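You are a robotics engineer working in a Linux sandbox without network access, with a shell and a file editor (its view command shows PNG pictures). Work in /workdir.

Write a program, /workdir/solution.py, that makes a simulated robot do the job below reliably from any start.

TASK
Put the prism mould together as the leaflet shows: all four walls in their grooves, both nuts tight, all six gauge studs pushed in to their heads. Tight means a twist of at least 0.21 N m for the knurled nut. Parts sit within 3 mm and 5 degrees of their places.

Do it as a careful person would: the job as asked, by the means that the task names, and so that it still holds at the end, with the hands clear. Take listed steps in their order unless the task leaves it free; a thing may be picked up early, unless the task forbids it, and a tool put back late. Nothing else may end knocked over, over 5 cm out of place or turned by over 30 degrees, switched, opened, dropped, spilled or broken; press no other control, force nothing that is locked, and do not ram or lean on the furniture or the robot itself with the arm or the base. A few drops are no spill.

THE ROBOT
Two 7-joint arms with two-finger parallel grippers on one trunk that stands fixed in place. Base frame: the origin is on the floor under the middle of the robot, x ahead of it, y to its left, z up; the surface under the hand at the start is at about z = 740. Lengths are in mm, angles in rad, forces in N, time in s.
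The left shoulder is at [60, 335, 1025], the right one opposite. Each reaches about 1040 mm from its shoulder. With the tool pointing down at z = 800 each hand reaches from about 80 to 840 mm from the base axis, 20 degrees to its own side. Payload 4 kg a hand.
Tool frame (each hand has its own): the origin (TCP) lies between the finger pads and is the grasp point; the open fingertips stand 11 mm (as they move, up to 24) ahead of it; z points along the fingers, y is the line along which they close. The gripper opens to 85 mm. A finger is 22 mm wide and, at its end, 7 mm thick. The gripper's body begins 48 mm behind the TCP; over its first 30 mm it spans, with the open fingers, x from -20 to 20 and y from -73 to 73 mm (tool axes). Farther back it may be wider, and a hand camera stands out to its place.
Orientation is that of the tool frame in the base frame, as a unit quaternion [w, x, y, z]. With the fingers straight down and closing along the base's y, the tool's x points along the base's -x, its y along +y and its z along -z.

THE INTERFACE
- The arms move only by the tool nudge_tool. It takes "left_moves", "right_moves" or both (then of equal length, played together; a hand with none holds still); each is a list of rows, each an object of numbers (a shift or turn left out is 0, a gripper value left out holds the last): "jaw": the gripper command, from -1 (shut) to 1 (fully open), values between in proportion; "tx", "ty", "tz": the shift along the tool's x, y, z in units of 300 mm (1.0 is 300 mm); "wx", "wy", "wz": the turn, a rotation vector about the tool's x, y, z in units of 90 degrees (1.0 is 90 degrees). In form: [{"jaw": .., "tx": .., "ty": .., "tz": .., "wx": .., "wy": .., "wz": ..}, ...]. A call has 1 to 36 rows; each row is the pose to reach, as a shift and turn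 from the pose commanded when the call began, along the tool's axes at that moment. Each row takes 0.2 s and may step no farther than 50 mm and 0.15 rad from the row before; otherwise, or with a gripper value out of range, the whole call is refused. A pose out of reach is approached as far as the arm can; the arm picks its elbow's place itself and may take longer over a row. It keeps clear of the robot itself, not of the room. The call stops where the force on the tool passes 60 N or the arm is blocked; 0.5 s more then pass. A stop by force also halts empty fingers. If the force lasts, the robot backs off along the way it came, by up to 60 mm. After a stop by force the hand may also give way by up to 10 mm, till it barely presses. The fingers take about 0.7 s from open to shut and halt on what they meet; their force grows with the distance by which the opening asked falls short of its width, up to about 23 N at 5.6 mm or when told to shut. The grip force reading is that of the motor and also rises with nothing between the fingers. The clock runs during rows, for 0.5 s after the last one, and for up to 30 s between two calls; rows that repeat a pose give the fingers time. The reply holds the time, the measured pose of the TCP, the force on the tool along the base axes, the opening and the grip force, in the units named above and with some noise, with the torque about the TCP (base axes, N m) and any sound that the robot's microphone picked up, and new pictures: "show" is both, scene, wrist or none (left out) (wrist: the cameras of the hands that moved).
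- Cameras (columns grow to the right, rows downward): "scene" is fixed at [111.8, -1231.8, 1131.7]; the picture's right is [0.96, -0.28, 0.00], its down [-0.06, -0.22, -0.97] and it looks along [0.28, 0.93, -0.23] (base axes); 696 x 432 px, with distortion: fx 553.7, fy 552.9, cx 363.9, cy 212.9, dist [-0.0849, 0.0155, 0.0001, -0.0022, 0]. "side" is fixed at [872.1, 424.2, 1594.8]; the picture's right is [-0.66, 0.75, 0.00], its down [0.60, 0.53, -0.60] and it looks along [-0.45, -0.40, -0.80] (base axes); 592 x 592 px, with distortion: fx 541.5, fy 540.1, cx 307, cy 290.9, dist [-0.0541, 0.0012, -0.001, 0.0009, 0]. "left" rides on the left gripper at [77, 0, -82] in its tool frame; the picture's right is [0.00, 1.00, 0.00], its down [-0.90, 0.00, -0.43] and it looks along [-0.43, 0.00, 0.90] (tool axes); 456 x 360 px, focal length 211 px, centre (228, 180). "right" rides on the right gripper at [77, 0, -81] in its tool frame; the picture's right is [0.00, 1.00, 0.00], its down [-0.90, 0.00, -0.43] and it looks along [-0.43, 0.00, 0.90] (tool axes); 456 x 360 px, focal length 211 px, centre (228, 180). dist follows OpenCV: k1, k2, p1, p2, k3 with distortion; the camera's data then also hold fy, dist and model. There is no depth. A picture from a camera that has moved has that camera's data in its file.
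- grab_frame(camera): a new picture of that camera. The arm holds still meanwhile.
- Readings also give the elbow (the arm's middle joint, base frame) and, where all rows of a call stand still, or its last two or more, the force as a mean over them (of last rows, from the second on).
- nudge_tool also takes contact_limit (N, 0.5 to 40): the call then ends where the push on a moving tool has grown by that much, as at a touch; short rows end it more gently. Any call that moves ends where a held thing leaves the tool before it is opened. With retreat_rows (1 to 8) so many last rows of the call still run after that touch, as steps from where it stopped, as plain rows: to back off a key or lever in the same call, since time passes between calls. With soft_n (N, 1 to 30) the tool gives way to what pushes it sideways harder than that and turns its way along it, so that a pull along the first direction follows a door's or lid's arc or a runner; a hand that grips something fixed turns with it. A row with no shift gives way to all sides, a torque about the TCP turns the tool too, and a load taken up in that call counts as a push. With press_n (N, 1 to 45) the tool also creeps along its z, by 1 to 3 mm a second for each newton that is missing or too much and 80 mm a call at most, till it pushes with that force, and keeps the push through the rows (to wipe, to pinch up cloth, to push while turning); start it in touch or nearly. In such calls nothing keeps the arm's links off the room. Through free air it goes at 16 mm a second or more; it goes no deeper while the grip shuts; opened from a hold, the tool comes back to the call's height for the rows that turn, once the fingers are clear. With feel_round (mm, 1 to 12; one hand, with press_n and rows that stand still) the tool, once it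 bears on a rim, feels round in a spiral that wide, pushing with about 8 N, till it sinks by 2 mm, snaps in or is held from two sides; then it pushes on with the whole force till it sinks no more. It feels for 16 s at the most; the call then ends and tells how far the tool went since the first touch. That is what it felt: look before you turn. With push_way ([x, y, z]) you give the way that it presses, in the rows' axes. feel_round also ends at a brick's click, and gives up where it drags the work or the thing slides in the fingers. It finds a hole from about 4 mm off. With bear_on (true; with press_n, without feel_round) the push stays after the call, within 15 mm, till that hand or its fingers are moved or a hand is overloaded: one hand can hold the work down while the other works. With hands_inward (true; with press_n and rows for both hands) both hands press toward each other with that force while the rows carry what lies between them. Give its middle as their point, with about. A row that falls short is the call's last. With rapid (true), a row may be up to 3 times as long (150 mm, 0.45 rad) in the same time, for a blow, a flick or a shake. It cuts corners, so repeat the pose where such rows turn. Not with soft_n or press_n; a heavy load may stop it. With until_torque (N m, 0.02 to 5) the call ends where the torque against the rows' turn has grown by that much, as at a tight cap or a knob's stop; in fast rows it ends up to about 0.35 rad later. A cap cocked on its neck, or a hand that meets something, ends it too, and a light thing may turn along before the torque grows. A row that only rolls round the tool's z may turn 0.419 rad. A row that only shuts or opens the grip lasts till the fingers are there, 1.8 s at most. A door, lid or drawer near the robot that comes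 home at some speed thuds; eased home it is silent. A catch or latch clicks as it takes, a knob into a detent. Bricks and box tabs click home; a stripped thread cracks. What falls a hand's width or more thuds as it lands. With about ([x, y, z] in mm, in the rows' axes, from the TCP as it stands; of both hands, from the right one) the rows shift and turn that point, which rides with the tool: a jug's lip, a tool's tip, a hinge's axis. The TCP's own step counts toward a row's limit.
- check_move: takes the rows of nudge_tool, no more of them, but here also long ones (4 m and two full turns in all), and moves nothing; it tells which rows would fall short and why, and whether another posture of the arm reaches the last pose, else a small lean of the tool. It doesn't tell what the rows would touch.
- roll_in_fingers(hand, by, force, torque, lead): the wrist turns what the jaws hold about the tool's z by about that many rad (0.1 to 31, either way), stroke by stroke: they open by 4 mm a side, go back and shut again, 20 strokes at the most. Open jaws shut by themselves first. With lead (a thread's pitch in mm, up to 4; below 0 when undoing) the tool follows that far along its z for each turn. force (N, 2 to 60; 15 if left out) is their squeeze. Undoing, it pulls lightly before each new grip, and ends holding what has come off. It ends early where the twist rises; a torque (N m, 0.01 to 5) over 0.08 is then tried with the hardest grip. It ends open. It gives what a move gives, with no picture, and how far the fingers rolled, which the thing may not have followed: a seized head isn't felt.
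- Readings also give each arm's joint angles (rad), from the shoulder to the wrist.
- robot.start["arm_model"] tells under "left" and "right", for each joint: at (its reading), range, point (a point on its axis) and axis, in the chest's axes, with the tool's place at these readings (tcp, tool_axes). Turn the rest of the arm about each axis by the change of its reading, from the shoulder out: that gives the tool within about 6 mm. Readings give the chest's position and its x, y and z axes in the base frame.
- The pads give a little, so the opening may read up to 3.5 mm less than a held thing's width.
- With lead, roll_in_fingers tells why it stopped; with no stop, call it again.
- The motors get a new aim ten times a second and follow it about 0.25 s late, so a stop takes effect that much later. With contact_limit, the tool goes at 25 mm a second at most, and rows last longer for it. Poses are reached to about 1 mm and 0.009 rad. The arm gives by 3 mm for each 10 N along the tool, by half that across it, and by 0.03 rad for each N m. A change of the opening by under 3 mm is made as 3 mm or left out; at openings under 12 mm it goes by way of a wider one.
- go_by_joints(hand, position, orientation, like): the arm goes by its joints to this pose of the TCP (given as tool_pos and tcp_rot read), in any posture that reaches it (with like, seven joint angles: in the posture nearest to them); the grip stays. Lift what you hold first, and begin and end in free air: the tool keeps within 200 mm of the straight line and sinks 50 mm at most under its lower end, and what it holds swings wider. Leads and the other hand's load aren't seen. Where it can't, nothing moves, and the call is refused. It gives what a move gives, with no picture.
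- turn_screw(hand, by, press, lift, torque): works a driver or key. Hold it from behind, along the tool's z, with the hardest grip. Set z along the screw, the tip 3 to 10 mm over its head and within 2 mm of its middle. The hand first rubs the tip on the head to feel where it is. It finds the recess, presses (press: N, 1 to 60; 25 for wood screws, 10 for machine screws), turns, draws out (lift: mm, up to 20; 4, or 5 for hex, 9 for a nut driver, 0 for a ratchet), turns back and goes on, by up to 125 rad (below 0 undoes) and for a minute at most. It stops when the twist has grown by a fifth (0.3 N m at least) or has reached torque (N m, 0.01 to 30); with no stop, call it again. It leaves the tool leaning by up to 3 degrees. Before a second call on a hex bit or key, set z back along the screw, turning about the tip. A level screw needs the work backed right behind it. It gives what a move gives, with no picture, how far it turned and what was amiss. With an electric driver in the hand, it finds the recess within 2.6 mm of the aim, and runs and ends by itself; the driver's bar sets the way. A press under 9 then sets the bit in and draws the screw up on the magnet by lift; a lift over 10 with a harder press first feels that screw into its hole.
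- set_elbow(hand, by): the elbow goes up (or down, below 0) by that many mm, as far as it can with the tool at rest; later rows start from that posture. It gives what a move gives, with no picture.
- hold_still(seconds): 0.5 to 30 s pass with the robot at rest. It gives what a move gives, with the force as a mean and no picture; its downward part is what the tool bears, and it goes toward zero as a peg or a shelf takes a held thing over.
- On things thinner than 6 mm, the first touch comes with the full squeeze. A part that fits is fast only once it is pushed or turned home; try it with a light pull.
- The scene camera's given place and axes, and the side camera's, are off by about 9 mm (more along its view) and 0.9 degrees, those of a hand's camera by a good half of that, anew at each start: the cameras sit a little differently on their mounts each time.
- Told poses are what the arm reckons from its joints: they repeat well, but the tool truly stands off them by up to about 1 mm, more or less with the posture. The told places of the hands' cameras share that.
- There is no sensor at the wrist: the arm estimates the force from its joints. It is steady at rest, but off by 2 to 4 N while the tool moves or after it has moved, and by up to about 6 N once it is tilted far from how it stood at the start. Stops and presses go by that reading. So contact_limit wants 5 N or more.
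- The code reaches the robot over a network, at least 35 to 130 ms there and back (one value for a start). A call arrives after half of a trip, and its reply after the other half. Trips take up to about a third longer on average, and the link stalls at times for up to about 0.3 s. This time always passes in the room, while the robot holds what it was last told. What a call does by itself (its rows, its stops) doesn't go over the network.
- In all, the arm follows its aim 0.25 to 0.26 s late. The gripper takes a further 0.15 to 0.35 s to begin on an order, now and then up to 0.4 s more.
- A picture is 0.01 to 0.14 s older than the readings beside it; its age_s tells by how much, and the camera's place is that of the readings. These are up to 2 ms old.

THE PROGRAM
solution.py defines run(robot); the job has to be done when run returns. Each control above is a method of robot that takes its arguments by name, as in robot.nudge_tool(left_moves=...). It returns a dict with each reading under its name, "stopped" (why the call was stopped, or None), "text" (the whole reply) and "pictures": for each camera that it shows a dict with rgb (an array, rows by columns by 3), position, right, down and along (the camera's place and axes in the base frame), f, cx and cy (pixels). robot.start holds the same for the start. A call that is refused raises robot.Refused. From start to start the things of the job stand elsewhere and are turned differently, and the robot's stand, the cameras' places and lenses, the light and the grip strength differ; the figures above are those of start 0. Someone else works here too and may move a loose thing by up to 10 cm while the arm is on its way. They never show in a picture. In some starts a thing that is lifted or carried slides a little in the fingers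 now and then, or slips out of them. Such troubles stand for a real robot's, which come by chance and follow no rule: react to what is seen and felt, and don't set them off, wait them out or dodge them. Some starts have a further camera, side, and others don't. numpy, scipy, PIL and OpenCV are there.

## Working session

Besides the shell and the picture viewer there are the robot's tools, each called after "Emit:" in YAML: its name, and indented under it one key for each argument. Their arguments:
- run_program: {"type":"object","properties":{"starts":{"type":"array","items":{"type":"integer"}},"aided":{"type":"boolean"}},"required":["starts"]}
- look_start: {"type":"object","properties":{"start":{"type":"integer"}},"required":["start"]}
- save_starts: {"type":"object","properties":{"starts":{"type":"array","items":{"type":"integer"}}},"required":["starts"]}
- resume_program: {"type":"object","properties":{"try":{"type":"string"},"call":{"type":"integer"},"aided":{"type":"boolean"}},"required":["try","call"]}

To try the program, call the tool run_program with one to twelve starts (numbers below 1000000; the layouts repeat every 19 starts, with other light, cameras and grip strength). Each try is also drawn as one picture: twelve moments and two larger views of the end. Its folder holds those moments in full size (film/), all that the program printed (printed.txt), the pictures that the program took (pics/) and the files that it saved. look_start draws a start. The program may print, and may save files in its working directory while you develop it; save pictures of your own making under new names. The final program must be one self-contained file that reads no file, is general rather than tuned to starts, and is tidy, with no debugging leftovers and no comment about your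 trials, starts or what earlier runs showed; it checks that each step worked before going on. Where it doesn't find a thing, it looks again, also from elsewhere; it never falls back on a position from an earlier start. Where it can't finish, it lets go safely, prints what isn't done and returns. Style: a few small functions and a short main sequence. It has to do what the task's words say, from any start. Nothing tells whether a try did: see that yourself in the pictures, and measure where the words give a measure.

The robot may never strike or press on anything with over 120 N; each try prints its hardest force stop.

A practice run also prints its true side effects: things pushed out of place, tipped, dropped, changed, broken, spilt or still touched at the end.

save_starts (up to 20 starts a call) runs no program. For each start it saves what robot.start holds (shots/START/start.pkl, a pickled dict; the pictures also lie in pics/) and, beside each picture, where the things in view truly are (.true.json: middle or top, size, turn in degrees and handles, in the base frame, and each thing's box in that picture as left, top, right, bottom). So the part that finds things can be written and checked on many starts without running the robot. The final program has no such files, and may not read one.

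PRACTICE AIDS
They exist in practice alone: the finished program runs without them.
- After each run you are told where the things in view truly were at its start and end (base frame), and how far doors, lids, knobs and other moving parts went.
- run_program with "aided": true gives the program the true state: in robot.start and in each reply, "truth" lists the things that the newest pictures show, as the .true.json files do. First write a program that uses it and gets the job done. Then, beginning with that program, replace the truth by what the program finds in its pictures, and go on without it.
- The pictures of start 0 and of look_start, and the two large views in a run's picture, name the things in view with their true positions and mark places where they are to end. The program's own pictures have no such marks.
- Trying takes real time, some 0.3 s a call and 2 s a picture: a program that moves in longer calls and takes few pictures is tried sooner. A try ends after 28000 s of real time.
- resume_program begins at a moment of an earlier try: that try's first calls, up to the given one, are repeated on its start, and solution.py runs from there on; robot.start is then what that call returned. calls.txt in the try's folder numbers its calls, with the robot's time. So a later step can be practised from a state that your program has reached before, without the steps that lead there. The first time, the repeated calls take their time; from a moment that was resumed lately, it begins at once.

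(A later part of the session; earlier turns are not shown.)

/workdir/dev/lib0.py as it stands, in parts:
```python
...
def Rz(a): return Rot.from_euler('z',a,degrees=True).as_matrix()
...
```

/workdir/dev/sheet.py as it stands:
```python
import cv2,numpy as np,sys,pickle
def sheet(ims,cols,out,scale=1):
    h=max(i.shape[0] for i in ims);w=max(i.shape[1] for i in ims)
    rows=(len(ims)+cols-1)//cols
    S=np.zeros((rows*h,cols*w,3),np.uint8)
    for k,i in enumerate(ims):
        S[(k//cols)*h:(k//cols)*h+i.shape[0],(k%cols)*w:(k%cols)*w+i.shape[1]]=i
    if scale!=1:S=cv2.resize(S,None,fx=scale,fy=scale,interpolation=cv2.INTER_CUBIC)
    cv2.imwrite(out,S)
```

```bash
cd /workdir; cat > dev/geo.py <<'E'
# geometry measurement (development only)
import sys,pickle,cv2,numpy as np
from scipy.spatial.transform import Rotation as Rot
from scipy.optimize import least_squares
np.set_printoptions(precision=2,suppress=True,linewidth=200)
def T(R=np.eye(3),p=(0,0,0)):
    M=np.eye(4);M[:3,:3]=R;M[:3,3]=p;return M
def tw(v): return T(Rot.from_rotvec(np.radians(v[3:])).as_matrix(),v[:3])
def ap(M,P): return P@M[:3,:3].T+M[:3,3]
def line(a,b,n): 
    a,b=np.array(a,float),np.array(b,float);t=np.linspace(.12,.88,n)[:,None];return a+(b-a)*t,np.tile((b-a)/np.linalg.norm(b-a),(n,1))
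def circle(c,ax,r,n=16):
    u,v=np.eye(3)[(ax+1)%3],np.eye(3)[(ax+2)%3];a=np.arange(n)[:,None]*2*np.pi/n
    return c+r*(np.cos(a)*u+np.sin(a)*v),-np.sin(a)*u+np.cos(a)*v
def rod(a,b,r,eye,n=6):
    a,b=np.array(a,float),np.array(b,float);d=(b-a)/np.linalg.norm(b-a);e=eye-a;e-=d*(e@d);L=np.linalg.norm(e);e/=L;s=np.cross(d,e)
    c=min(r/L,1);return [line(a+r*(c*e+k*np.sqrt(1-c*c)*s),b+r*(c*e+k*np.sqrt(1-c*c)*s),n) for k in(-1,1)]
def boxedges(lo,hi,n=(20,20,4)):
    E=[]
    for ax in range(3):
        for i in(lo,hi):
            for j in(lo,hi):
                a=np.zeros(3);a[(ax+1)%3]=i[(ax+1)%3];a[(ax+2)%3]=j[(ax+2)%3];b=a.copy();a[ax]=lo[ax];b[ax]=hi[ax];E.append(line(a,b,n[ax]))
    return E
def hidden(P,eye,boxes):
    h=np.zeros(len(P),bool);D=eye-P+1e-9
    for lo,hi in boxes:
        a=(np.array(lo)+.05-P)/D;b=(np.array(hi)-.05-P)/D
        h|=np.maximum(np.minimum(a,b).max(1),0)<np.maximum(a,b).min(1)
    return h
A=np.arctan2(0.43,0.9028);NM=np.array([[0,1,0],[-np.cos(A),0,-np.sin(A)],[-np.sin(A),0,np.cos(A)]]).T
class V:
    def __init__(s,f,src='cam'):
        d=pickle.load(open(f,'rb'));p=d['pic'];s.rgb=p['rgb'];s.im=p['rgb'].astype(np.float32);s.f=p['f'];s.name=f.split('/')[-1]
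        C=Rot.from_matrix(np.array([p['right'],p['down'],p['along']]).T).as_matrix();s.Rt=C@NM.T
        s.tool=T(s.Rt,p['position']-s.Rt@[76.8,0,-81.5] if src=='cam' else d['p']);s.d=d
    def cam(s,m): return s.tool@T(np.eye(3),(76.8,0,-81.5))@tw(m)@T(NM)
def proj(C,P,f):
    X=ap(np.linalg.inv(C),P);return X[:,:2]/X[:,2:]*f+[227.5,179.5],X[:,2]
def find(im,u,n,rng):
    t=np.c_[-n[:,1],n[:,0]];s=np.arange(-rng-2,rng+2.01,.25)
    pr=0
    for k in(-1,0,1):
        q=(u+k*t)[:,None]+s[None,:,None]*n[:,None];pr=pr+cv2.remap(im,q.astype(np.float32),None,cv2.INTER_CUBIC,borderMode=cv2.BORDER_REPLICATE)/3
    from scipy.ndimage import gaussian_filter1d
    g3=gaussian_filter1d(pr,2.4,axis=1,order=1)*4;g=np.linalg.norm(g3,axis=2)
    pk=(g[:,1:-1]>g[:,2:])&(g[:,1:-1]>=g[:,:-2]);sc=np.where(pk,np.minimum(g[:,1:-1],60)*np.exp(-.5*(s[1:-1]/rng*1.5)**2),0)
    i=sc.argmax(1)+1;r=np.arange(len(u));a,b,c=g[r,i-1],g[r,i],g[r,i+1]
    return s[i]+.25*.5*(a-c)/(a-2*b+c-1e-9),np.where(sc.max(1)>0,b,0),np.sign(g3[r,i].sum(1))
def solve(x,sig,jobs,rngs=(8,4,2,1.5,1.5),draw=None,skip=None):
    """jobs: list of (view, fn(x)->(cam,pose), shape(x,eye)->(edges,boxes))"""
    keys=list(x);x0=np.array([x[k] for k in keys],float);sg=np.array([sig.get(k,1e-4) for k in keys]);free=sg>1e-3;z=x0.copy()
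    def pts(z,j):
        d=dict(zip(keys,z));v,fn,sh=j;C,M=fn(d,v);eye=ap(np.linalg.inv(M),C[:3,3]);E,B=sh(d,eye)
        P=np.vstack([e[0] for e in E]);Tn=np.vstack([e[1] for e in E]);u,dz=proj(C,ap(M,P),v.f*(1+d.get('f',0)/100))
        return u,dz,P,Tn,C,M,eye,B,np.concatenate([[i]*len(e[0]) for i,e in enumerate(E)])
    for rng in rngs:
        obs=[]
        for j in jobs:
            u,dz,P,Tn,C,M,eye,B,ids=pts(z,j);u2,_=proj(C,ap(M,P+Tn*.01),j[0].f);u1,_=proj(C,ap(M,P),j[0].f);t=u2-u1;t/=np.linalg.norm(t,axis=1)[:,None]+1e-12;n=np.c_[t[:,1],-t[:,0]]
            ok=~hidden(P,eye,B)&(dz>10)&(u[:,0]>3)&(u[:,0]<452)&(u[:,1]>3)&((u[:,1]<212)|((abs(u[:,0]-228)<65)&(u[:,1]<325)))
            dd=u[:,None]-u[None];near=(abs((dd*n[:,None]).sum(2))<2.5)&(abs((dd*t[:,None]).sum(2))<6)&(abs(t@t.T)>.9)&(ids[:,None]!=ids[None])&ok[None]&(np.linalg.norm(Tn[:,None]-Tn[None],axis=2)%2<1e-6)&(abs((dd*n[:,None]).sum(2))>.02)
            ok&=~near.any(1)
            off,g,sn=find(j[0].im,np.clip(u,-50,600),n,rng);ok&=g>4
            obs.append((ok,(u+n*off[:,None])[ok],n[ok],sn[ok],np.minimum(g[ok]/15,1)))
        def res(y,split=False):
            zz=z.copy();zz[free]=y;b=dict(zip(keys,zz)).get('bias',0)
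            r=[(((pts(zz,j)[0][o[0]]-o[1])*o[2]).sum(1)+b*o[3])*o[4] for j,o in zip(jobs,obs)]
            return r if split else np.r_[np.concatenate(r),((zz-x0)/sg)[free]*.3]
        z[free]=least_squares(res,z[free],loss='cauchy',f_scale=max(.3,rng/5),max_nfev=15).x
    R=res(z[free],True);print('rms',np.array([np.median(abs(r))*1.48 if len(r) else 0 for r in R]),[len(r) for r in R])
    if draw:
        ims={}
        for j,o,r in zip(jobs,obs,R):
            im=ims.setdefault(j[0].name,cv2.resize(j[0].rgb[...,::-1],None,fx=4,fy=4,interpolation=cv2.INTER_CUBIC))
            for q,e in zip(pts(z,j)[0][o[0]],r): cv2.circle(im,tuple(int(a) for a in (q*4+1.5)*16),20,(0,255,0) if abs(e)<.5 else (0,0,255),-1,cv2.LINE_AA,4)
        for k,im in ims.items(): cv2.imwrite(f'/workdir/view/fit_{k[:-4]}.png',im)
    return dict(zip(keys,z))
def show(x,sig): print({k:round(float(v),2) for k,v in x.items() if sig.get(k,0)>1e-3})
def mount(d): return np.array([d['m%d'%i] for i in range(6)])
def pose(n): return lambda d,v:(v.cam(mount(d)),T(Rot.from_euler('z',d[n+'a'],degrees=True).as_matrix(),(d[n+'x'],d[n+'y'],d['tz'])))
def base(d,eye):
    lo,hi=(-d['bw']/2,-d['bl']/2,0),(d['bw']/2,d['bl']/2,d['bt']);E=boxedges(lo,hi)
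    if d['pins']:
      for k in(-1,1):
        for (x,y,h,r) in[(k*d['px'],k*d['py'],d['ph'],d['pr']),(k*d['qx'],-k*d['qy'],d['qh'],d['qr'])]:
            E+=rod((x,y,d['bt']),(x,y,h),r,eye,8)
    return E,[(lo,hi)]
def plate(d,eye):
    w,l,h=d['w']/2,d['l']/2,d['h'];E=[];B=[((-w,-l,0),(w-d['gd'],l,h))]
    ys=[-l]+[c*d['gp']+k*d['gw']/2 for c in(-1.5,-.5,.5,1.5) for k in(-1,1)]+[l]
    for a,b in zip(ys[::2],ys[1::2]): B.append(((-w,a,0),(w,b,h)))
    out=[(-w,-l)]+[(x,y) for i,y in enumerate(ys) for x in([w] if i in(0,9) else [w,w-d['gd']] if i%2 else [w-d['gd'],w])]+[(-w,l)]
    for a,b in zip(out,out[1:]+out[:1]):
        L=np.hypot(a[0]-b[0],a[1]-b[1]);n=30 if L>100 else 6 if L>20 else 3 if L>7 else 1
        E+=[line((*a,z),(*b,z),n) if n>1 else tuple(q[1:2] for q in line((*a,z),(*b,z),3)) for z in(0,h)]+[line((*a,0),(*a,h),5)]
    for y,r in[(d['h1'],d['r1']),(-d['h2'],d['r2'])]: E.append(circle(np.array([d['hx'],y,h]),2,r))
    for x in(-w,w):
        for y in(-1,0,1): E.append(circle(np.array([x,y*d['cp'],d['cz']]),0,d['cr']))
    return E,B
E
cat > dev/g1.py <<'E'
from geo import *
for src in['cam','tool']:
    Vs={n:V(f'/workdir/runs/003_start1/{n}.pkl',src) for n in ['base%d'%i for i in range(6)]+['pinA0','pinA1','pinB0','pinB1','hand0']+['plate%d'%i for i in range(6)]}
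    x=dict(m0=0,m1=0,m2=0,m3=0,m4=0,m5=0,f=0,bias=0,bx=565,by=91,ba=-77,tz=740,bw=210,bl=220,bt=12,pins=0,px=88,py=94,ph=69,pr=3,qx=88,qy=94,qh=32,qr=3)
    sig=dict(m0=5,m1=5,m2=5,m3=1,m4=1,m5=1,bx=3,by=3,ba=2)
    J=[(Vs['base%d'%i],pose('b'),base) for i in range(6)]
    x=solve(x,sig,J,(10,6,3,2));show(x,sig)
    J+=[(Vs[n],pose('b'),base) for n in['pinA0','pinA1','pinB0','pinB1','hand0']]
    sig.update(bt=3,tz=2,bw=2,bl=2,f=1,bias=.3)
    x=solve(x,sig,J,(4,2,1.5),draw=1);show(x,sig)
    pickle.dump((x,sig),open(f'/workdir/dev/x_{src}.pkl','wb'))
E
cd dev; time python3 g1.py
```

```text
rms [0.11 0.16 0.09 0.15 0.16 0.07] [71, 69, 68, 66, 72, 73]
{'m0': -1.82, 'm1': -1.14, 'm2': -0.63, 'm3': 0.05, 'm4': 0.59, 'm5': -0.39, 'bx': 565.0, 'by': 91.79, 'ba': -76.59}
rms [0.15 0.17 0.15 0.09 0.09 0.11 0.31 0.25 0.37 0.37 0.17] [71, 70, 68, 66, 72, 73, 48, 78, 72, 23, 68]
{'m0': -2.19, 'm1': -0.4, 'm2': -0.1, 'm3': 0.14, 'm4': 0.57, 'm5': 0.05, 'f': -0.31, 'bias': 0.43, 'bx': 565.01, 'by': 91.75, 'ba': -77.03, 'tz': 743.29, 'bw': 208.59, 'bl': 218.69, 'bt': 9.39}
rms [0.1  0.11 0.08 0.1  0.12 0.09] [71, 69, 68, 66, 72, 73]
{'m0': -1.44, 'm1': -1.09, 'm2': -0.73, 'm3': 0.07, 'm4': 0.55, 'm5': -0.68, 'bx': 564.24, 'by': 92.63, 'ba': -76.3}
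rms [0.14 0.1  0.08 0.13 0.12 0.09 0.21 0.2  0.33 0.45 0.13] [71, 70, 68, 66, 72, 73, 48, 78, 73, 23, 68]
{'m0': -1.8, 'm1': -0.42, 'm2': -0.72, 'm3': 0.14, 'm4': 0.57, 'm5': -0.04, 'f': -0.09, 'bias': 0.44, 'bx': 564.29, 'by': 92.6, 'ba': -76.92, 'tz': 742.95, 'bw': 208.71, 'bl': 218.85, 'bt': 9.41}
real	0m10.570s
user	0m12.971s
sys	0m1.652s
```

```bash
cd /workdir; python3 -c "
import sys;sys.path.insert(0,'dev')
from sheet import *
a=cv2.imread('view/fit_pinA1.png')[150:950,0:1100];b=cv2.imread('view/fit_pinB0.png')[420:1220,750:1500]
c=cv2.imread('view/fit_hand0.png')[0:560,200:1300];d=cv2.imread('view/fit_pinA0.png')[400:960,500:1250]
cv2.imwrite('view/a.png',np.vstack([np.hstack([a,b]),np.hstack([c,d])]))"
```

```text
(no output)
```

View /workdir/view/a.png

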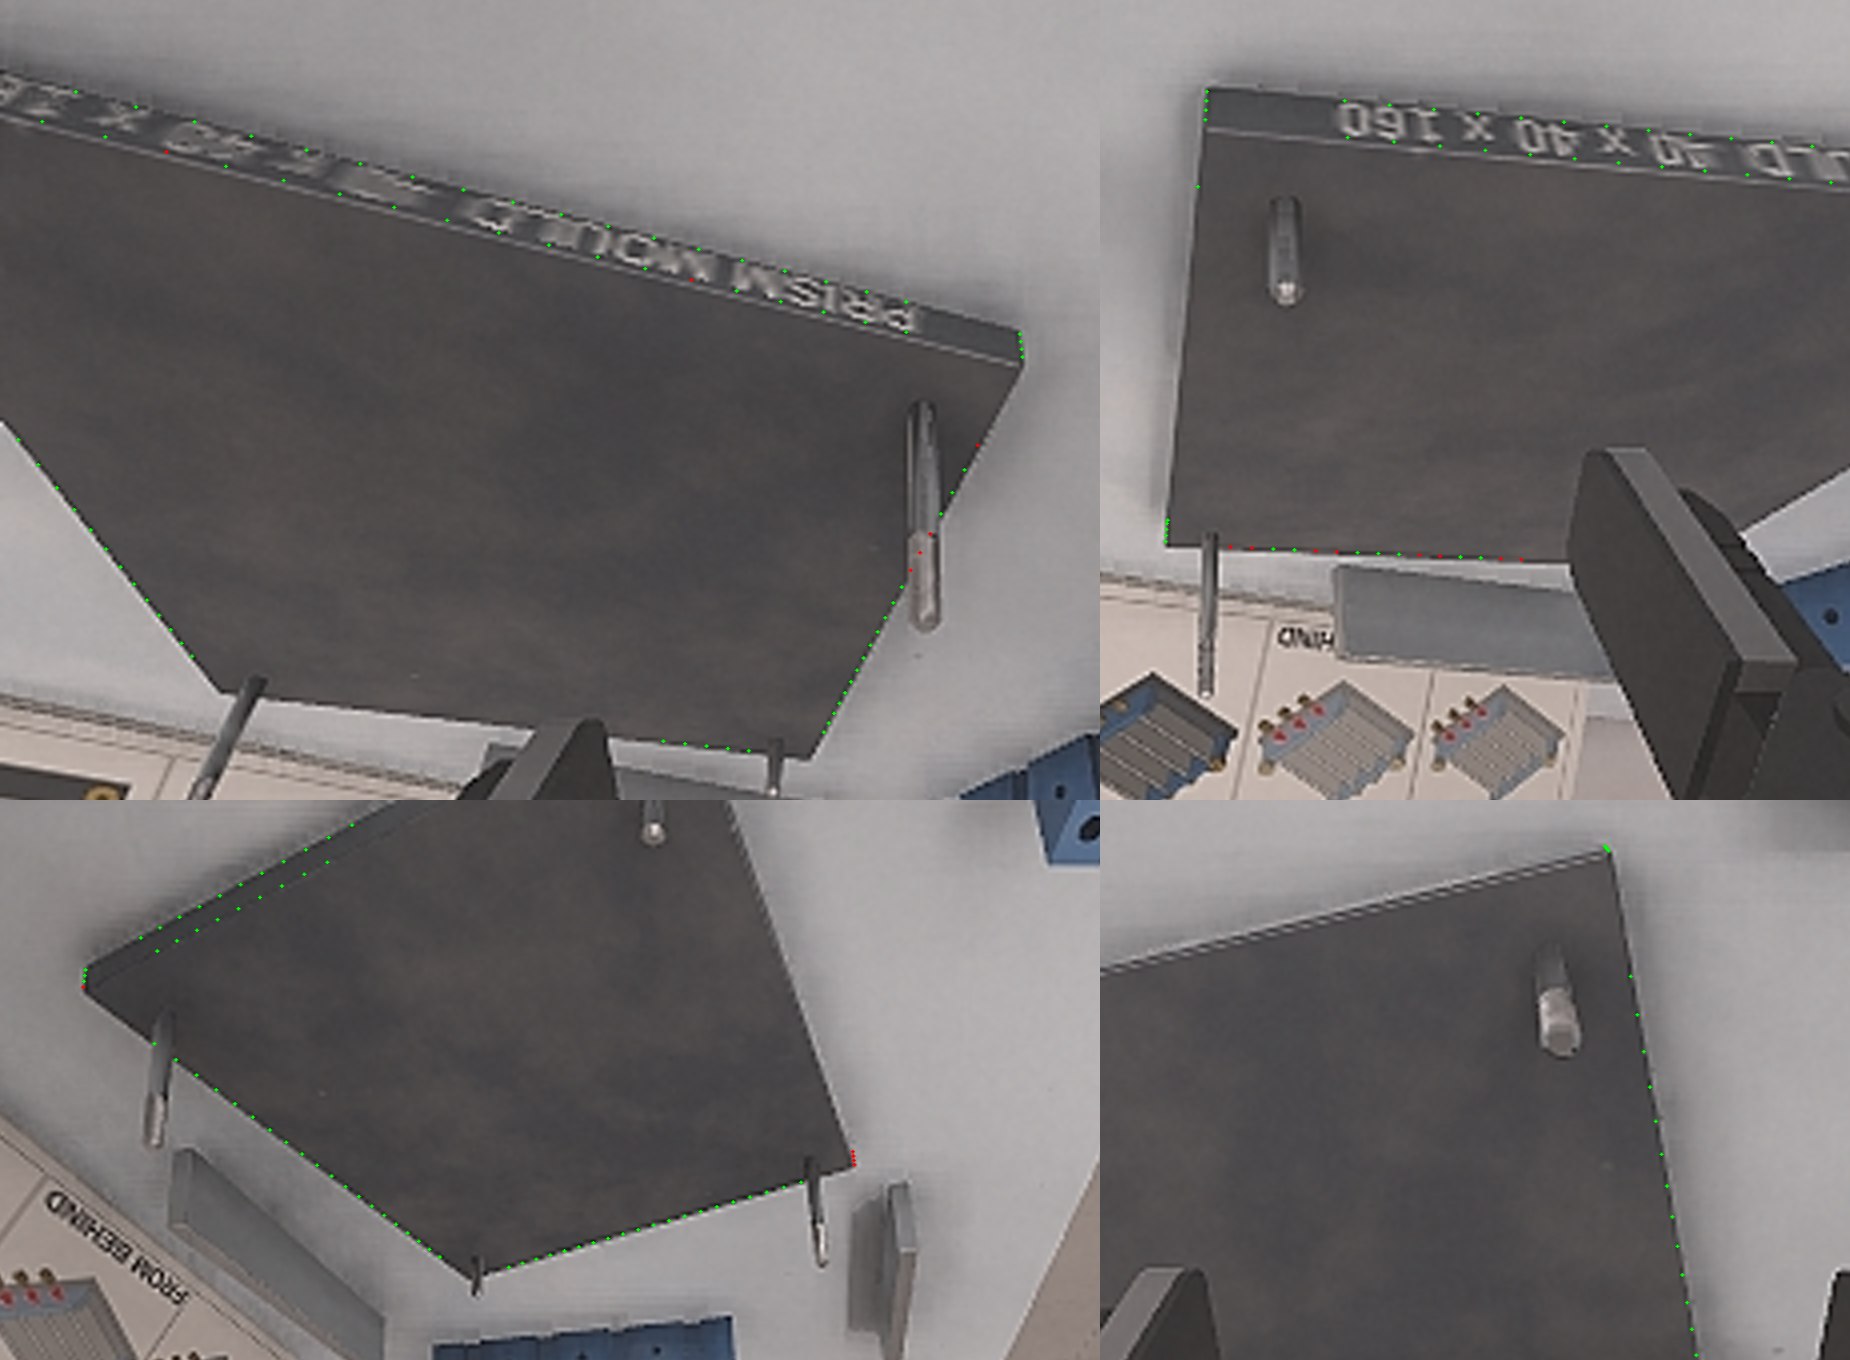

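```bash
cd /workdir/dev; python3 - <<'E'
s=open('geo.py').read()
s=s.replace("            dd=u[:,None]-u[None];","            if j[2].__name__=='base': ok&=~hidden(P,2*P-eye,B)|(P[:,2]>dict(zip(keys,z))['bt']+.1)\n            dd=u[:,None]-u[None];")
s+='''
def stud(d,eye):
    R=d['af']/np.sqrt(3);c=[np.array([0,R*np.cos(a),7+R*np.sin(a)]) for a in np.arange(6)*np.pi/3];E=[];ex=np.array([1.,0,0])
    x0,x1=-22.5,-22.5+d['hl']
    fr=[(eye-(c[i]+c[(i+1)%6])/2)@((c[i]+c[(i+1)%6])/2-[0,0,7])>0 for i in range(6)]
    for i in range(6):
        if fr[i]!=fr[i-1]:E.append(line(c[i]+ex*x0,c[i]+ex*x1,8))
        if fr[i]!=(eye[0]<x0):E.append(line(c[i]+ex*x0,c[(i+1)%6]+ex*x0,3))
        if fr[i]!=(eye[0]>x1):E.append(line(c[i]+ex*x1,c[(i+1)%6]+ex*x1,3))
    E+=rod((x1,0,7),(19,0,7),d['sr'],eye,8)
    return E,[]
def nut(d,eye):
    return [circle(np.array([0,0,d['nh']]),2,d['nr'],32),circle(np.array([0,0,d['nh']]),2,d['nb'],16),circle(np.array([0,0,0]),2,d['nr'],32)],[((-9.8,-9.8,0),(9.8,9.8,14)),((-13,-5,0),(13,5,14)),((-5,-13,0),(5,13,14))]
'''
open('geo.py','w').write(s)
E
cat > g1.py <<'E'
from geo import *
for src in['cam','tool']:
    Vs={n:V(f'/workdir/runs/003_start1/{n}.pkl',src) for n in ['base%d'%i for i in range(6)]+['pinA0','pinA1','pinB0','pinB1','hand0']+['plate%d'%i for i in range(6)]+['stud0','stud1','stud2','nut1']}
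    x=dict(m0=-1.5,m1=-.5,m2=-.7,m3=0.1,m4=0.57,m5=0,f=0,bias=0,bx=564.5,by=92,ba=-76.8,tz=740,bw=210,bl=220,bt=12,pins=0,px=88,py=94,ph=66,pr=3,qx=88,qy=94,qh=30,qr=3,
      ex=360,ey=-88,ea=-11,w=16,l=204,h=40,gd=4,gp=50,gw=11,h1=94,h2=94,r1=3.5,r2=3.5,hx=0,cp=50,cz=20,cr=3)
    sig=dict(m0=5,m1=5,m2=5,m3=1,m4=1,m5=1,bx=3,by=3,ba=2)
    J=[(Vs[n],pose('b'),base) for n in['base%d'%i for i in range(6)]+['pinA0','pinA1','pinB0','pinB1','hand0']]
    sig.update(bt=3,tz=2,bw=2,bl=2,f=1,bias=.3)
    x=solve(x,sig,J,(3,2,1.5));show(x,sig)
    x['pins']=1;s2=dict(px=2,py=2,pr=1,qx=2,qy=2,qr=1)
    x=solve(x,s2,J,(3,2,1.5),draw=1);show(x,s2)
    K=[(Vs['plate%d'%i],pose('e'),plate) for i in range(6)]
    for a in(-11,169):
        x['ea']=a;s2=dict(ex=2,ey=2,ea=2);y=solve(x,s2,K,(4,2));show(y,s2)
    x['ea']=169
    s2=dict(ex=2,ey=2,ea=2,w=1,l=1,h=1,gd=1,gp=1,gw=2,h1=2,h2=2,r1=1,r2=1,hx=1,cp=1,cz=1,cr=1,tz=2)
    x=solve(x,s2,K,(3,2,1.5),draw=1);show(x,s2)
    pickle.dump((x,sig),open(f'/workdir/dev/x_{src}.pkl','wb'))
E
time python3 g1.py
```

```text
rms [0.11 0.14 0.1  0.14 0.15 0.1  0.51 0.18 0.32 0.06 0.29] [71, 69, 68, 66, 72, 73, 67, 61, 67, 22, 76]
{'m0': -1.44, 'm1': -0.19, 'm2': -1.24, 'm3': 0.17, 'm4': 0.52, 'm5': 0.15, 'f': 0.06, 'bias': 0.16, 'bx': 565.04, 'by': 91.76, 'ba': -77.15, 'tz': 742.83, 'bw': 208.97, 'bl': 218.94, 'bt': 10.56}
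rms [0.19 0.17 0.16 0.2  0.2  0.13 0.54 0.28 0.35 0.11 0.31] [116, 116, 116, 111, 120, 121, 115, 95, 104, 37, 112]
{'px': 88.12, 'py': 92.19, 'pr': 2.63, 'qx': 88.31, 'qy': 91.99, 'qr': 2.46}
rms [0.89 1.49 1.   1.73 1.18 0.44] [107, 188, 84, 192, 66, 158]
{'ex': 360.97, 'ey': -88.12, 'ea': -11.1}
rms [0.68 1.54 0.48 1.59 1.05 0.57] [130, 241, 106, 202, 81, 161]
{'ex': 360.91, 'ey': -88.33, 'ea': 168.83}Traceback (most recent call last):
  File "/workdir/dev/g1.py", line 17, in <module>
    x=solve(x,s2,K,(3,2,1.5),draw=1);show(x,s2)
  File "/workdir/dev/geo.py", line 71, in solve
    z[free]=least_squares(res,z[free],loss='cauchy',f_scale=max(.3,rng/5),max_nfev=15).x
            ~~~~~~~~~~~~~^^^^^^^^^^^^^^^^^^^^^^^^^^^^^^^^^^^^^^^^^^^^^^^^^^^^^^^^^^^^^
    return func(*args, **kwargs)
    result = trf(vector_fun.fun, vector_fun.jac, x0, f0, J0, lb, ub, ftol, xtol,
                 gtol, max_nfev, x_scale, loss_function, tr_solver,
                 tr_options.copy(), verbose, callback=callback_wrapped)
    return trf_no_bounds(
        fun, jac, x0, f0, J0, ftol, xtol, gtol, max_nfev, x_scale,
        loss_function, tr_solver, tr_options, verbose, callback=callback)
    f_new = fun(x_new)
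    self._update_fun()
    ~~~~~~~~~~~~~~~~^^
    self.f = self.fun_wrapped(xp_copy(self.x))
             ~~~~~~~~~~~~~~~~^^^^^^^^^^^^^^^^^
    return np.atleast_1d(self.fun(x))
                         ~~~~~~~~^^^
    return self.f(x, *self.args, **self.kwargs)
           ~~~~~~^^^^^^^^^^^^^^^^^^^^^^^^^^^^^^
  File "/workdir/dev/geo.py", line 69, in res
    r=[(((pts(zz,j)[0][o[0]]-o[1])*o[2]).sum(1)+b*o[3])*o[4] for j,o in zip(jobs,obs)]
          ~~~~~~~~~~~~^^^^^^
IndexError: boolean index did not match indexed array along axis 0; size of axis is 412 but size of corresponding boolean axis is 400

real	0m9.992s
user	0m11.573s
sys	0m0.854s
```

```bash
cd /workdir/dev; python3 - <<'E'
s=open('geo.py').read()
s=s.replace("n=30 if L>100 else 6 if L>20 else 3 if L>7 else 1","n=30 if L>100 else 6 if L>17.5 else 3 if L>6 else 1")
s=s.replace("E=boxedges(lo,hi)\n","""E=boxedges(lo,hi)
    for i,(P,t) in enumerate(E):
        n=np.cross(t,eye-P);n/=np.linalg.norm(n,axis=1)[:,None];n*=np.sign((n*(P-[0,0,6])).sum(1))[:,None]*0+np.sign((n*np.sign(P-[0,0,6])*(1-abs(t))).sum(1))[:,None]
        if d.get('go'):E[i]=(P-n*d['bev']*(abs(n).sum(1)[:,None]-1),t)
""")
s=s.replace("            u,dz,P,Tn,C,M,eye,B,ids=pts(z,j);","            u,dz,P,Tn,C,M,eye,B,ids=pts(z,j,0);")
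s=s.replace("    def pts(z,j):\n        d=dict(zip(keys,z));","    def pts(z,j,go=1):\n        d=dict(zip(keys,z));d['go']=go;")
open('geo.py','w').write(s)
s=open('g1.py').read()
s=s.replace("bt=12,","bt=14,bev=.5,").replace("py=94","py=92").replace("qy=94","qy=92").replace("h1=94,h2=94","h1=92,h2=92").replace("sig.update(bt=3,tz=2,bw=2,bl=2,f=1,bias=.3)","sig.update(bt=3,tz=2,bw=2,bl=2,f=1,bias=.3,bev=2)").replace("for a in(-11,169):","for a in(169,):")
open('g1.py','w').write(s)
E
time python3 g1.py 2>&1 | tail -22
```

```text
rms [0.17 0.12 0.07 0.17 0.17 0.1  0.24 0.13 0.21 0.06 0.2 ] [71, 69, 68, 65, 72, 73, 67, 61, 68, 30, 76]
{'m0': -1.42, 'm1': -0.66, 'm2': -1.62, 'm3': 0.1, 'm4': 0.54, 'm5': 0.08, 'f': 0.15, 'bias': -0.03, 'bx': 565.03, 'by': 91.79, 'ba': -77.08, 'tz': 741.68, 'bw': 209.97, 'bl': 220.08, 'bt': 12.82, 'bev': 2.2}
rms [0.2  0.16 0.14 0.16 0.21 0.15 0.31 0.2  0.29 0.11 0.26] [115, 114, 116, 109, 120, 121, 115, 95, 106, 40, 128]
{'px': 87.9, 'py': 91.99, 'pr': 2.85, 'qx': 88.27, 'qy': 92.04, 'qr': 2.74}
rms [0.52 1.85 0.41 2.02 0.78 0.38] [141, 260, 106, 206, 92, 167]
{'ex': 360.67, 'ey': -88.43, 'ea': 168.87}
rms [0.25 0.2  0.41 0.19 0.31 0.21] [140, 259, 107, 206, 92, 166]
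{'tz': 739.9, 'ex': 360.53, 'ey': -88.32, 'ea': 168.8, 'w': 15.89, 'l': 203.54, 'h': 39.82, 'gd': 4.36, 'gp': 49.94, 'gw': 10.94, 'h1': 91.84, 'h2': 91.88, 'r1': 3.39, 'r2': 3.47, 'hx': 0.06, 'cp': 49.91, 'cz': 20.03, 'cr': 3.29}
rms [0.17 0.1  0.09 0.13 0.1  0.08 0.16 0.2  0.21 0.06 0.19] [71, 69, 68, 66, 72, 73, 67, 61, 67, 30, 76]
{'m0': -0.88, 'm1': -0.52, 'm2': -1.98, 'm3': 0.12, 'm4': 0.49, 'm5': 0.02, 'f': 0.29, 'bias': 0.11, 'bx': 564.29, 'by': 92.62, 'ba': -76.99, 'tz': 741.7, 'bw': 209.47, 'bl': 219.61, 'bt': 12.1, 'bev': 1.25}
rms [0.2  0.14 0.12 0.15 0.19 0.13 0.28 0.25 0.26 0.08 0.23] [115, 115, 116, 112, 120, 121, 115, 95, 105, 46, 112]
{'px': 88.04, 'py': 92.03, 'pr': 2.78, 'qx': 88.42, 'qy': 92.05, 'qr': 2.55}
rms [0.87 1.88 0.46 2.31 0.7  0.6 ] [144, 255, 106, 206, 92, 167]
{'ex': 360.1, 'ey': -87.77, 'ea': 168.98}
rms [0.39 0.22 0.48 0.21 0.38 0.22] [144, 259, 107, 206, 92, 166]
{'tz': 739.42, 'ex': 359.95, 'ey': -87.61, 'ea': 168.87, 'w': 16.0, 'l': 203.89, 'h': 39.67, 'gd': 4.28, 'gp': 50.07, 'gw': 10.92, 'h1': 92.21, 'h2': 92.25, 'r1': 3.29, 'r2': 3.25, 'hx': 0.16, 'cp': 50.06, 'cz': 19.89, 'cr': 3.14}
real	0m38.288s
user	0m45.500s
sys	0m1.712s
```

```bash
cd /workdir/dev; cat > g2.py <<'E'
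from geo import *
x,sig=pickle.load(open('x_cam.pkl','rb'));x['tz']=740
Vs={n:V(f'/workdir/runs/003_start1/{n}.pkl') for n in ['stud0','stud1','stud2','nut1','plate0','pinB0','pinB1','pinA1','hand0','pinA0']}
x.update(sx=391,sy=-247,sa=-60,af=14,hl=20,sr=3,nx=622,ny=-253,na=0,nh=14.6,nr=14,nb=3)
K=[(Vs[n],pose('s'),stud) for n in['stud0','stud1','stud2','plate0']]
s=dict(sx=2,sy=2,sa=2);x=solve(x,s,K,(5,3));show(x,s)
s.update(af=1,hl=2,sr=1,tz=1);x=solve(x,s,K,(3,2,1.5),draw=1);show(x,s)
x['tz']=740
K=[(Vs[n],pose('n'),nut) for n in['nut1']]
s=dict(nx=2,ny=2);x=solve(x,s,K,(4,2));s.update(nh=1,nr=1,nb=1);x=solve(x,s,K,(2,1.5),draw=1);show(x,s)
# zooms with height ticks on the pins
def crop(v,P,M,marks,w=36,k=12):
    C=v.cam(mount(x));u=proj(C,ap(M,np.array([P],float)),v.f)[0][0].round().astype(int)
    im=cv2.resize(cv2.getRectSubPix(v.rgb[...,::-1].copy(),(w+1,w+1),tuple(map(float,u))),None,fx=k,fy=k,interpolation=cv2.INTER_CUBIC)
    for q in proj(C,ap(M,np.array(marks,float)),v.f)[0]: cv2.circle(im,tuple(((q-u+w/2+.5)*k).round().astype(int).tolist()),2,(0,0,255),-1)
    return im
B=pose('b')(x,Vs['pinB0'])[1];S=pose('s')(x,Vs['pinB0'])[1];N=pose('n')(x,Vs['pinB0'])[1]
ims=[crop(Vs['pinB0'],(88,-92,24),B,[(88,-92,z) for z in(14,24,34,44)]),crop(Vs['pinA1'],(-88,-92,58),B,[(-88,-92,z) for z in(49,59,69)]),crop(Vs['pinB0'],(88,92,50),B,[(88,92,z) for z in(14,39,49,59,69)]),crop(Vs['hand0'],(88,-92,26),B,[(88,-92,z) for z in(14,24,34,44)]),
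 crop(Vs['stud0'],(13,0,7),S,[(z,0,7) for z in(-2.5,7.5,17.5,22.5)]),crop(Vs['stud0'],(-12,0,7),S,[(-22.5,0,7)],54,8),crop(Vs['nut1'],(0,0,8),N,[(0,0,14.6)],54,8),crop(Vs['pinA0'],(-88,-92,58),B,[(-88,-92,z) for z in(49,59,69)])]
from sheet import sheet
sheet(ims,4,'../view/a.png')
E
python3 g2.py
```

```text
rms [0.55 0.8  0.81 0.7 ] [50, 50, 50, 50]
{'sx': 392.79, 'sy': -246.65, 'sa': -59.8}
rms [0.63 0.4  0.47 0.5 ] [50, 50, 50, 50]
{'tz': 739.69, 'sx': 393.05, 'sy': -246.6, 'sa': -58.62, 'af': 13.84, 'hl': 19.75, 'sr': 2.31}
rms [0.43] [65]
rms [0.19] [63]
{'nx': 623.95, 'ny': -252.38, 'nh': 14.67, 'nr': 13.64, 'nb': 3.17}
```

View /workdir/view/a.png

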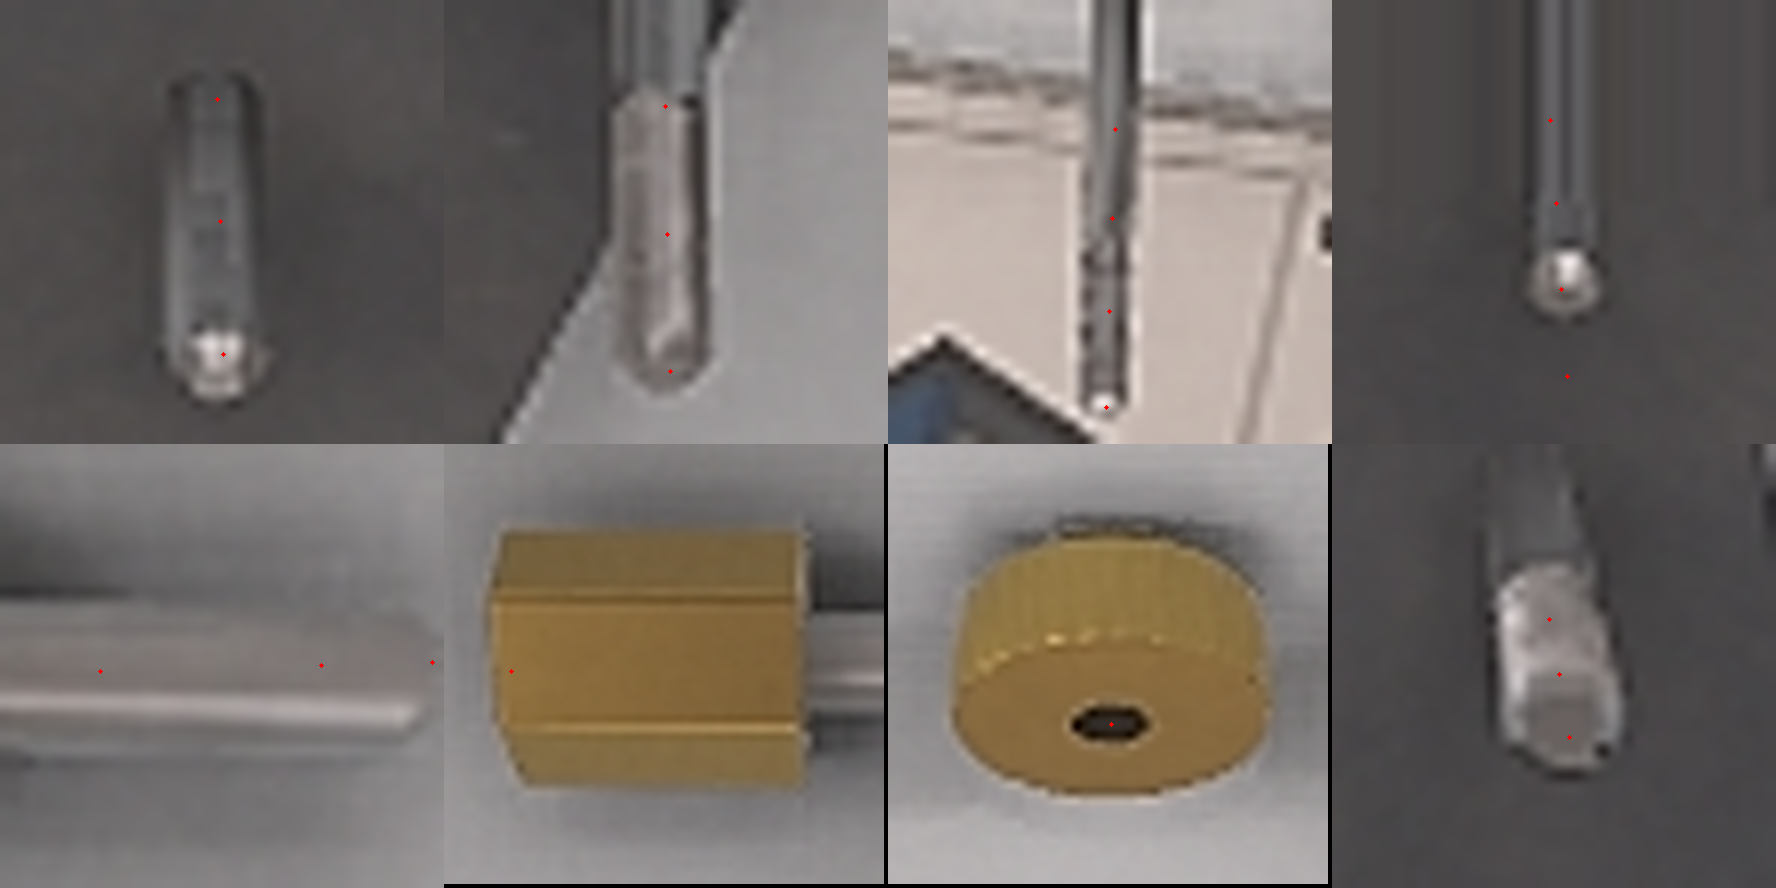

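```bash
cd /workdir/dev
python3 - <<'E'
from geo import *
import glob
for run in ['003_start1','002_start0']:
  fs=[f for f in glob.glob(f'/workdir/runs/{run}/*.pkl') if 'L.pkl' not in f and 'jaw' not in f]
  Vs=sorted([V(f) for f in fs],key=lambda v:v.d['r']['time'])
  for v in Vs: print(v.name[:7].ljust(8),v.d['p'],(v.tool[:3,3]-v.d['p']),np.degrees(Rot.from_matrix(v.Rt@v.d['R'].T).as_rotvec()))
E
```

```text
Traceback (most recent call last):
  File "<stdin>", line 5, in <module>
  File "<stdin>", line 5, in <lambda>
KeyError: 'time'
```

```bash
cd /workdir/dev; python3 - <<'E'
from geo import *
import glob,os
for run in ['003_start1','002_start0']:
  fs=sorted([f for f in glob.glob(f'/workdir/runs/{run}/*.pkl') if 'L.pkl' not in f and 'jaw' not in f and 'hand' not in f],key=os.path.getmtime)
  Vs=[V(f) for f in fs]
  for v in Vs: print(v.name[:7].ljust(8),v.d['p'],(v.tool[:3,3]-v.d['p']),np.degrees(Rot.from_matrix(v.Rt@v.d['R'].T).as_rotvec()))
print(v.d['r'])
E
```

```text
base0.p  [610.7  86.3 970.4] [ 0.46 -0.68  0.15] [ 0.08 -0.07 -0.01]
base1.p  [585.8  42.5 971.1] [ 0.72 -0.72 -0.11] [ 0.1  -0.02  0.11]
base2.p  [534.6  42.1 970.6] [ 1.   -0.67  0.07] [ 0.06 -0.04 -0.05]
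base3.p  [509.1  86.4 969.9] [ 0.56 -1.01  0.05] [0.03 0.04 0.03]
base4.p  [534.  130.5 970.5] [ 0.74 -0.85  0.43] [ 0.01 -0.09  0.06]
base5.p  [568.1 136.5 970.4] [ 0.79 -1.05  0.14] [ 0.05 -0.03  0.12]
pinA0.p  [486.7 150.6 846.4] [ 0.62 -0.48  0.32] [ 0.1  -0.01  0.04]
pinA1.p  [435.5 144.1 853.4] [ 0.62 -0.88  0.51] [ 0.01 -0.01 -0.03]
pinB0.p  [481.5 -22.6 827.2] [ 0.44 -0.79  0.27] [ 0.06 -0.08  0.08]
pinB1.p  [508.9 -55.3 815.8] [ 0.41 -0.47  0.35] [ 0.06 -0.16  0.04]
plate0.  [ 430.5 -106.9  868.5] [ 0.62 -0.48  0.05] [ 0.09 -0.02  0.1 ]
plate1.  [335.1 -88.8 845.2] [ 0.69 -0.6   0.35] [ 0.06 -0.06 -0.01]
plate2.  [ 343.6 -151.   886.9] [ 0.8  -0.5   0.16] [ 0.01 -0.05  0.07]
plate3.  [374.5 -96.5 844.9] [ 0.44 -0.88  0.13] [0.05 0.03 0.1 ]
plate4.  [301.1  -2.2 817.4] [ 1.   -0.72  0.07] [ 0.17 -0.01  0.06]
plate5.  [ 301.  -161.8  816.5] [ 0.66 -0.62  0.13] [ 0.08 -0.04  0.09]
stud0.p  [ 329.3 -284.7  789.7] [ 0.89 -0.47  0.13] [-0.02 -0.1   0.04]
stud1.p  [ 399.9 -274.3  789.9] [ 0.5  -0.76  0.05] [-0.   -0.14  0.03]
stud2.p  [ 385.8 -264.6  801.2] [ 0.68 -0.8   0.2 ] [ 0.04 -0.11  0.05]
nut0.pk  [ 635.  -411.4  751.9] [ 0.88 -0.18  0.66] [ 0.01 -0.06  0.1 ]
nut1.pk  [ 605.9 -250.3  804.1] [ 0.37 -0.81  0.28] [ 0.06 -0.09  0.06]
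leaf0.p  [690.3  59.6 929.5] [ 0.03 -0.33 -0.16] [ 0.05  0.05 -0.07]
leaf1.p  [729.4 130.6 899.7] [ 0.14 -0.25  0.09] [-0.08  0.02 -0.12]
leaf2.p  [729.7  -9.8 899.8] [ 0.24 -0.17  0.02] [-0.05  0.01 -0.08]
leaf3.p  [700.2 130.2 859.6] [ 0.14 -0.4   0.1 ] [-0.08  0.02 -0.1 ]
leaf4.p  [699.4  -9.9 859.3] [ 0.24 -0.05 -0.01] [ 0.03  0.02 -0.08]
base0.p  [560.4   0.3 930. ] [ 0.14 -0.63 -0.05] [-0.03 -0.08 -0.12]
base1.p  [519.5 -16.3 869.9] [ 0.34 -0.38  0.14] [-0.05 -0.03 -0.08]
plate1.  [499.8 179.4 850.4] [ 0.2  -0.58 -0.2 ] [-0.07 -0.   -0.07]
plate2.  [480.5 100.7 850.1] [ 0.5  -0.37 -0.17] [ 0.02 -0.05 -0.11]
studs0.  [ 479.9 -329.7  900. ] [-0.13  0.71  0.07] [-0.05 -0.05 -0.14]
studs1.  [ 449.1 -300.8  789.9] [-0.34  1.    0.06] [-0.06 -0.04 -0.13]
nut1.pk  [ 396.  -456.2  789.8] [-0.6  0.6  0.3] [-0.03  0.04 -0.05]
{'stopped': None, 'text': 'taken', 'taken': '', 'truth': [{'name': 'mould base', 'centre': [492.0, -17.0, 774.0], 'size': [210.0, 220.0, 69.0], 'yaw': -88.0, 'tilt': 0, 'foot_top_z': [740.0, 809.0]}, {'name': 'end plate', 'centre': [552.0, -210.0, 760.0], 'size': [16.0, 204.0, 40.0], 'yaw': 87.0, 'tilt': 0, 'foot_top_z': [740.0, 780.0]}, {'name': 'end plate', 'centre': [470.0, 179.0, 760.0], 'size': [16.0, 204.0, 40.0], 'yaw': -90.0, 'tilt': 0, 'foot_top_z': [740.0, 780.0]}, {'name': 'mould wall', 'centre': [465.0, 327.0, 766.0], 'size': [168.0, 10.0, 40.0], 'yaw': -92.0, 'tilt': 0, 'foot_top_z': [746.0, 786.0]}, {'name': 'mould wall', 'centre': [673.0, 160.0, 760.0], 'size': [168.0, 10.0, 40.0], 'yaw': -119.0, 'tilt': 0, 'foot_top_z': [740.0, 780.0]}, {'name': 'mould wall', 'centre': [360.0, 302.0, 760.0], 'size': [168.0, 10.0, 40.0], 'yaw': 78.0, 'tilt': 0, 'foot_top_z': [740.0, 780.0]}, {'name': 'mould wall', 'centre': [393.0, 131.0, 760.0], 'size':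 [168.0, 10.0, 40.0], 'yaw': 178.0, 'tilt': 0, 'foot_top_z': [740.0, 780.0]}, {'name': 'gauge stud', 'centre': [365.0, -246.0, 747.0], 'size': [14.0, 16.0, 45.0], 'yaw': -53.0, 'tilt': 90, 'foot_top_z': [740.0, 754.0]}, {'name': 'gauge stud', 'centre': [449.0, -301.0, 747.0], 'size': [14.0, 16.0, 45.0], 'yaw': -105.0, 'tilt': 90, 'foot_top_z': [740.0, 754.0]}, {'name': 'gauge stud', 'centre': [529.0, -279.0, 747.0], 'size': [14.0, 16.0, 45.0], 'yaw': -72.0, 'tilt': 90, 'foot_top_z': [740.0, 754.0]}, {'name': 'gauge stud', 'centre': [380.0, -312.0, 747.0], 'size': [14.0, 16.0, 45.0], 'yaw': -55.0, 'tilt': 90, 'foot_top_z': [740.0, 754.0]}, {'name': 'gauge stud', 'centre': [483.0, -385.0, 747.0], 'size': [14.0, 16.0, 45.0], 'yaw': -87.0, 'tilt': 90, 'foot_top_z': [740.0, 754.0]}, {'name': 'gauge stud', 'centre': [648.0, -294.0, 747.0], 'size': [14.0, 16.0, 45.0], 'yaw': -68.0, 'tilt': 90, 'foot_top_z': [740.0, 754.0]}, {'name': 'knurled nut', 'centre': [612.0, -398.0, 747.0], 'size': [28.0, 28.0, 15.0], 'yaw': -148.0, 'tilt': 0, 'foot_top_z': [740.0, 755.0]}, {'name': 'knurled nut', 'centre': [396.0, -456.0, 747.0], 'size': [28.0, 28.0, 15.0], 'yaw': -120.0, 'tilt': 0, 'foot_top_z': [740.0, 755.0]}, {'name': 'wooden holder', 'centre': [540.0, 325.0, 748.0], 'size': [120.0, 200.0, 16.0], 'yaw': -92.0, 'tilt': 0, 'foot_top_z': [740.0, 756.0]}]}
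```

```bash
cd /workdir/dev; cat > g3.py <<'E'
from geo import *
from sheet import sheet
x,sig=pickle.load(open('x_cam.pkl','rb'))
D=np.diag([-1.,1,-1]);Rz=Rot.from_euler('z',90,degrees=True).as_matrix()
ims=[]
for n,R,ax in[('hand0',D,0),('hand1',Rz@D,1),('hand2',Rz@D,1)]:
    v=V(f'/workdir/runs/003_start1/{n}.pkl');C=v.cam(mount(x));M=T(R,(500,150.5,950.3))
    a,z=np.meshgrid(np.arange(-120,120,.4),np.arange(-260,40,.4));P=np.zeros(a.shape+(3,));P[...,ax]=a;P[...,2]=z
    u=proj(C,ap(M,P.reshape(-1,3)),v.f)[0].reshape(a.shape+(2,)).astype(np.float32)
    im=cv2.remap(v.rgb[...,::-1].copy(),u,None,cv2.INTER_CUBIC);im=(255*(im/255.)**.6).astype(np.uint8)
    for g in range(-120,120,20): cv2.line(im,(int((g+120)*2.5),0),(int((g+120)*2.5),750),(0,160,0),1);cv2.putText(im,str(g),(int((g+120)*2.5),745),0,.4,(0,0,255))
    for g in range(-260,40,20): cv2.line(im,(0,int((g+260)*2.5)),(600,int((g+260)*2.5)),(0,160,0),1);cv2.putText(im,str(g),(0,int((g+260)*2.5)),0,.4,(0,0,255))
    ims.append(im)
sheet(ims,3,'../view/a.png')
# leaflet: rectify on a guessed plane
v=V('/workdir/runs/002_start0/leaf0.pkl');C=v.cam(np.zeros(6))
def ray(u): d=C[:3,:3]@np.array([(u[0]-227.5)/v.f,(u[1]-179.5)/v.f,1]);return C[:3,3],d
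def px(a,b): return (455-a/2+.25,359-b/2+.25)
bl,br,tr=px(36,612),px(825,561),px(738,92)
P=[]
for u in(bl,br): o,d=ray(u);P.append(o+d*(740-o[2])/d[2])
e=(P[1]-P[0]);print(P,np.linalg.norm(e));e/=np.linalg.norm(e)
for u in (px(772,323),px(752,130)):
  o,d=ray(u);q=o+d*((P[1]-o)@e)/(d@e)-P[1];print(q,np.linalg.norm(q),np.degrees(np.arctan2(q[2],np.hypot(*q[:2]))))
E
python3 g3.py
```

```text
[array([738.11, 272.68, 740.  ]), array([ 770.31, -155.45,  740.  ])] 429.34258831970783
[ 78.34   5.89 122.01] 145.11816667908064 57.22406039743871
[134.96  10.15 244.15] 279.1508205434889 60.99967563879518
```

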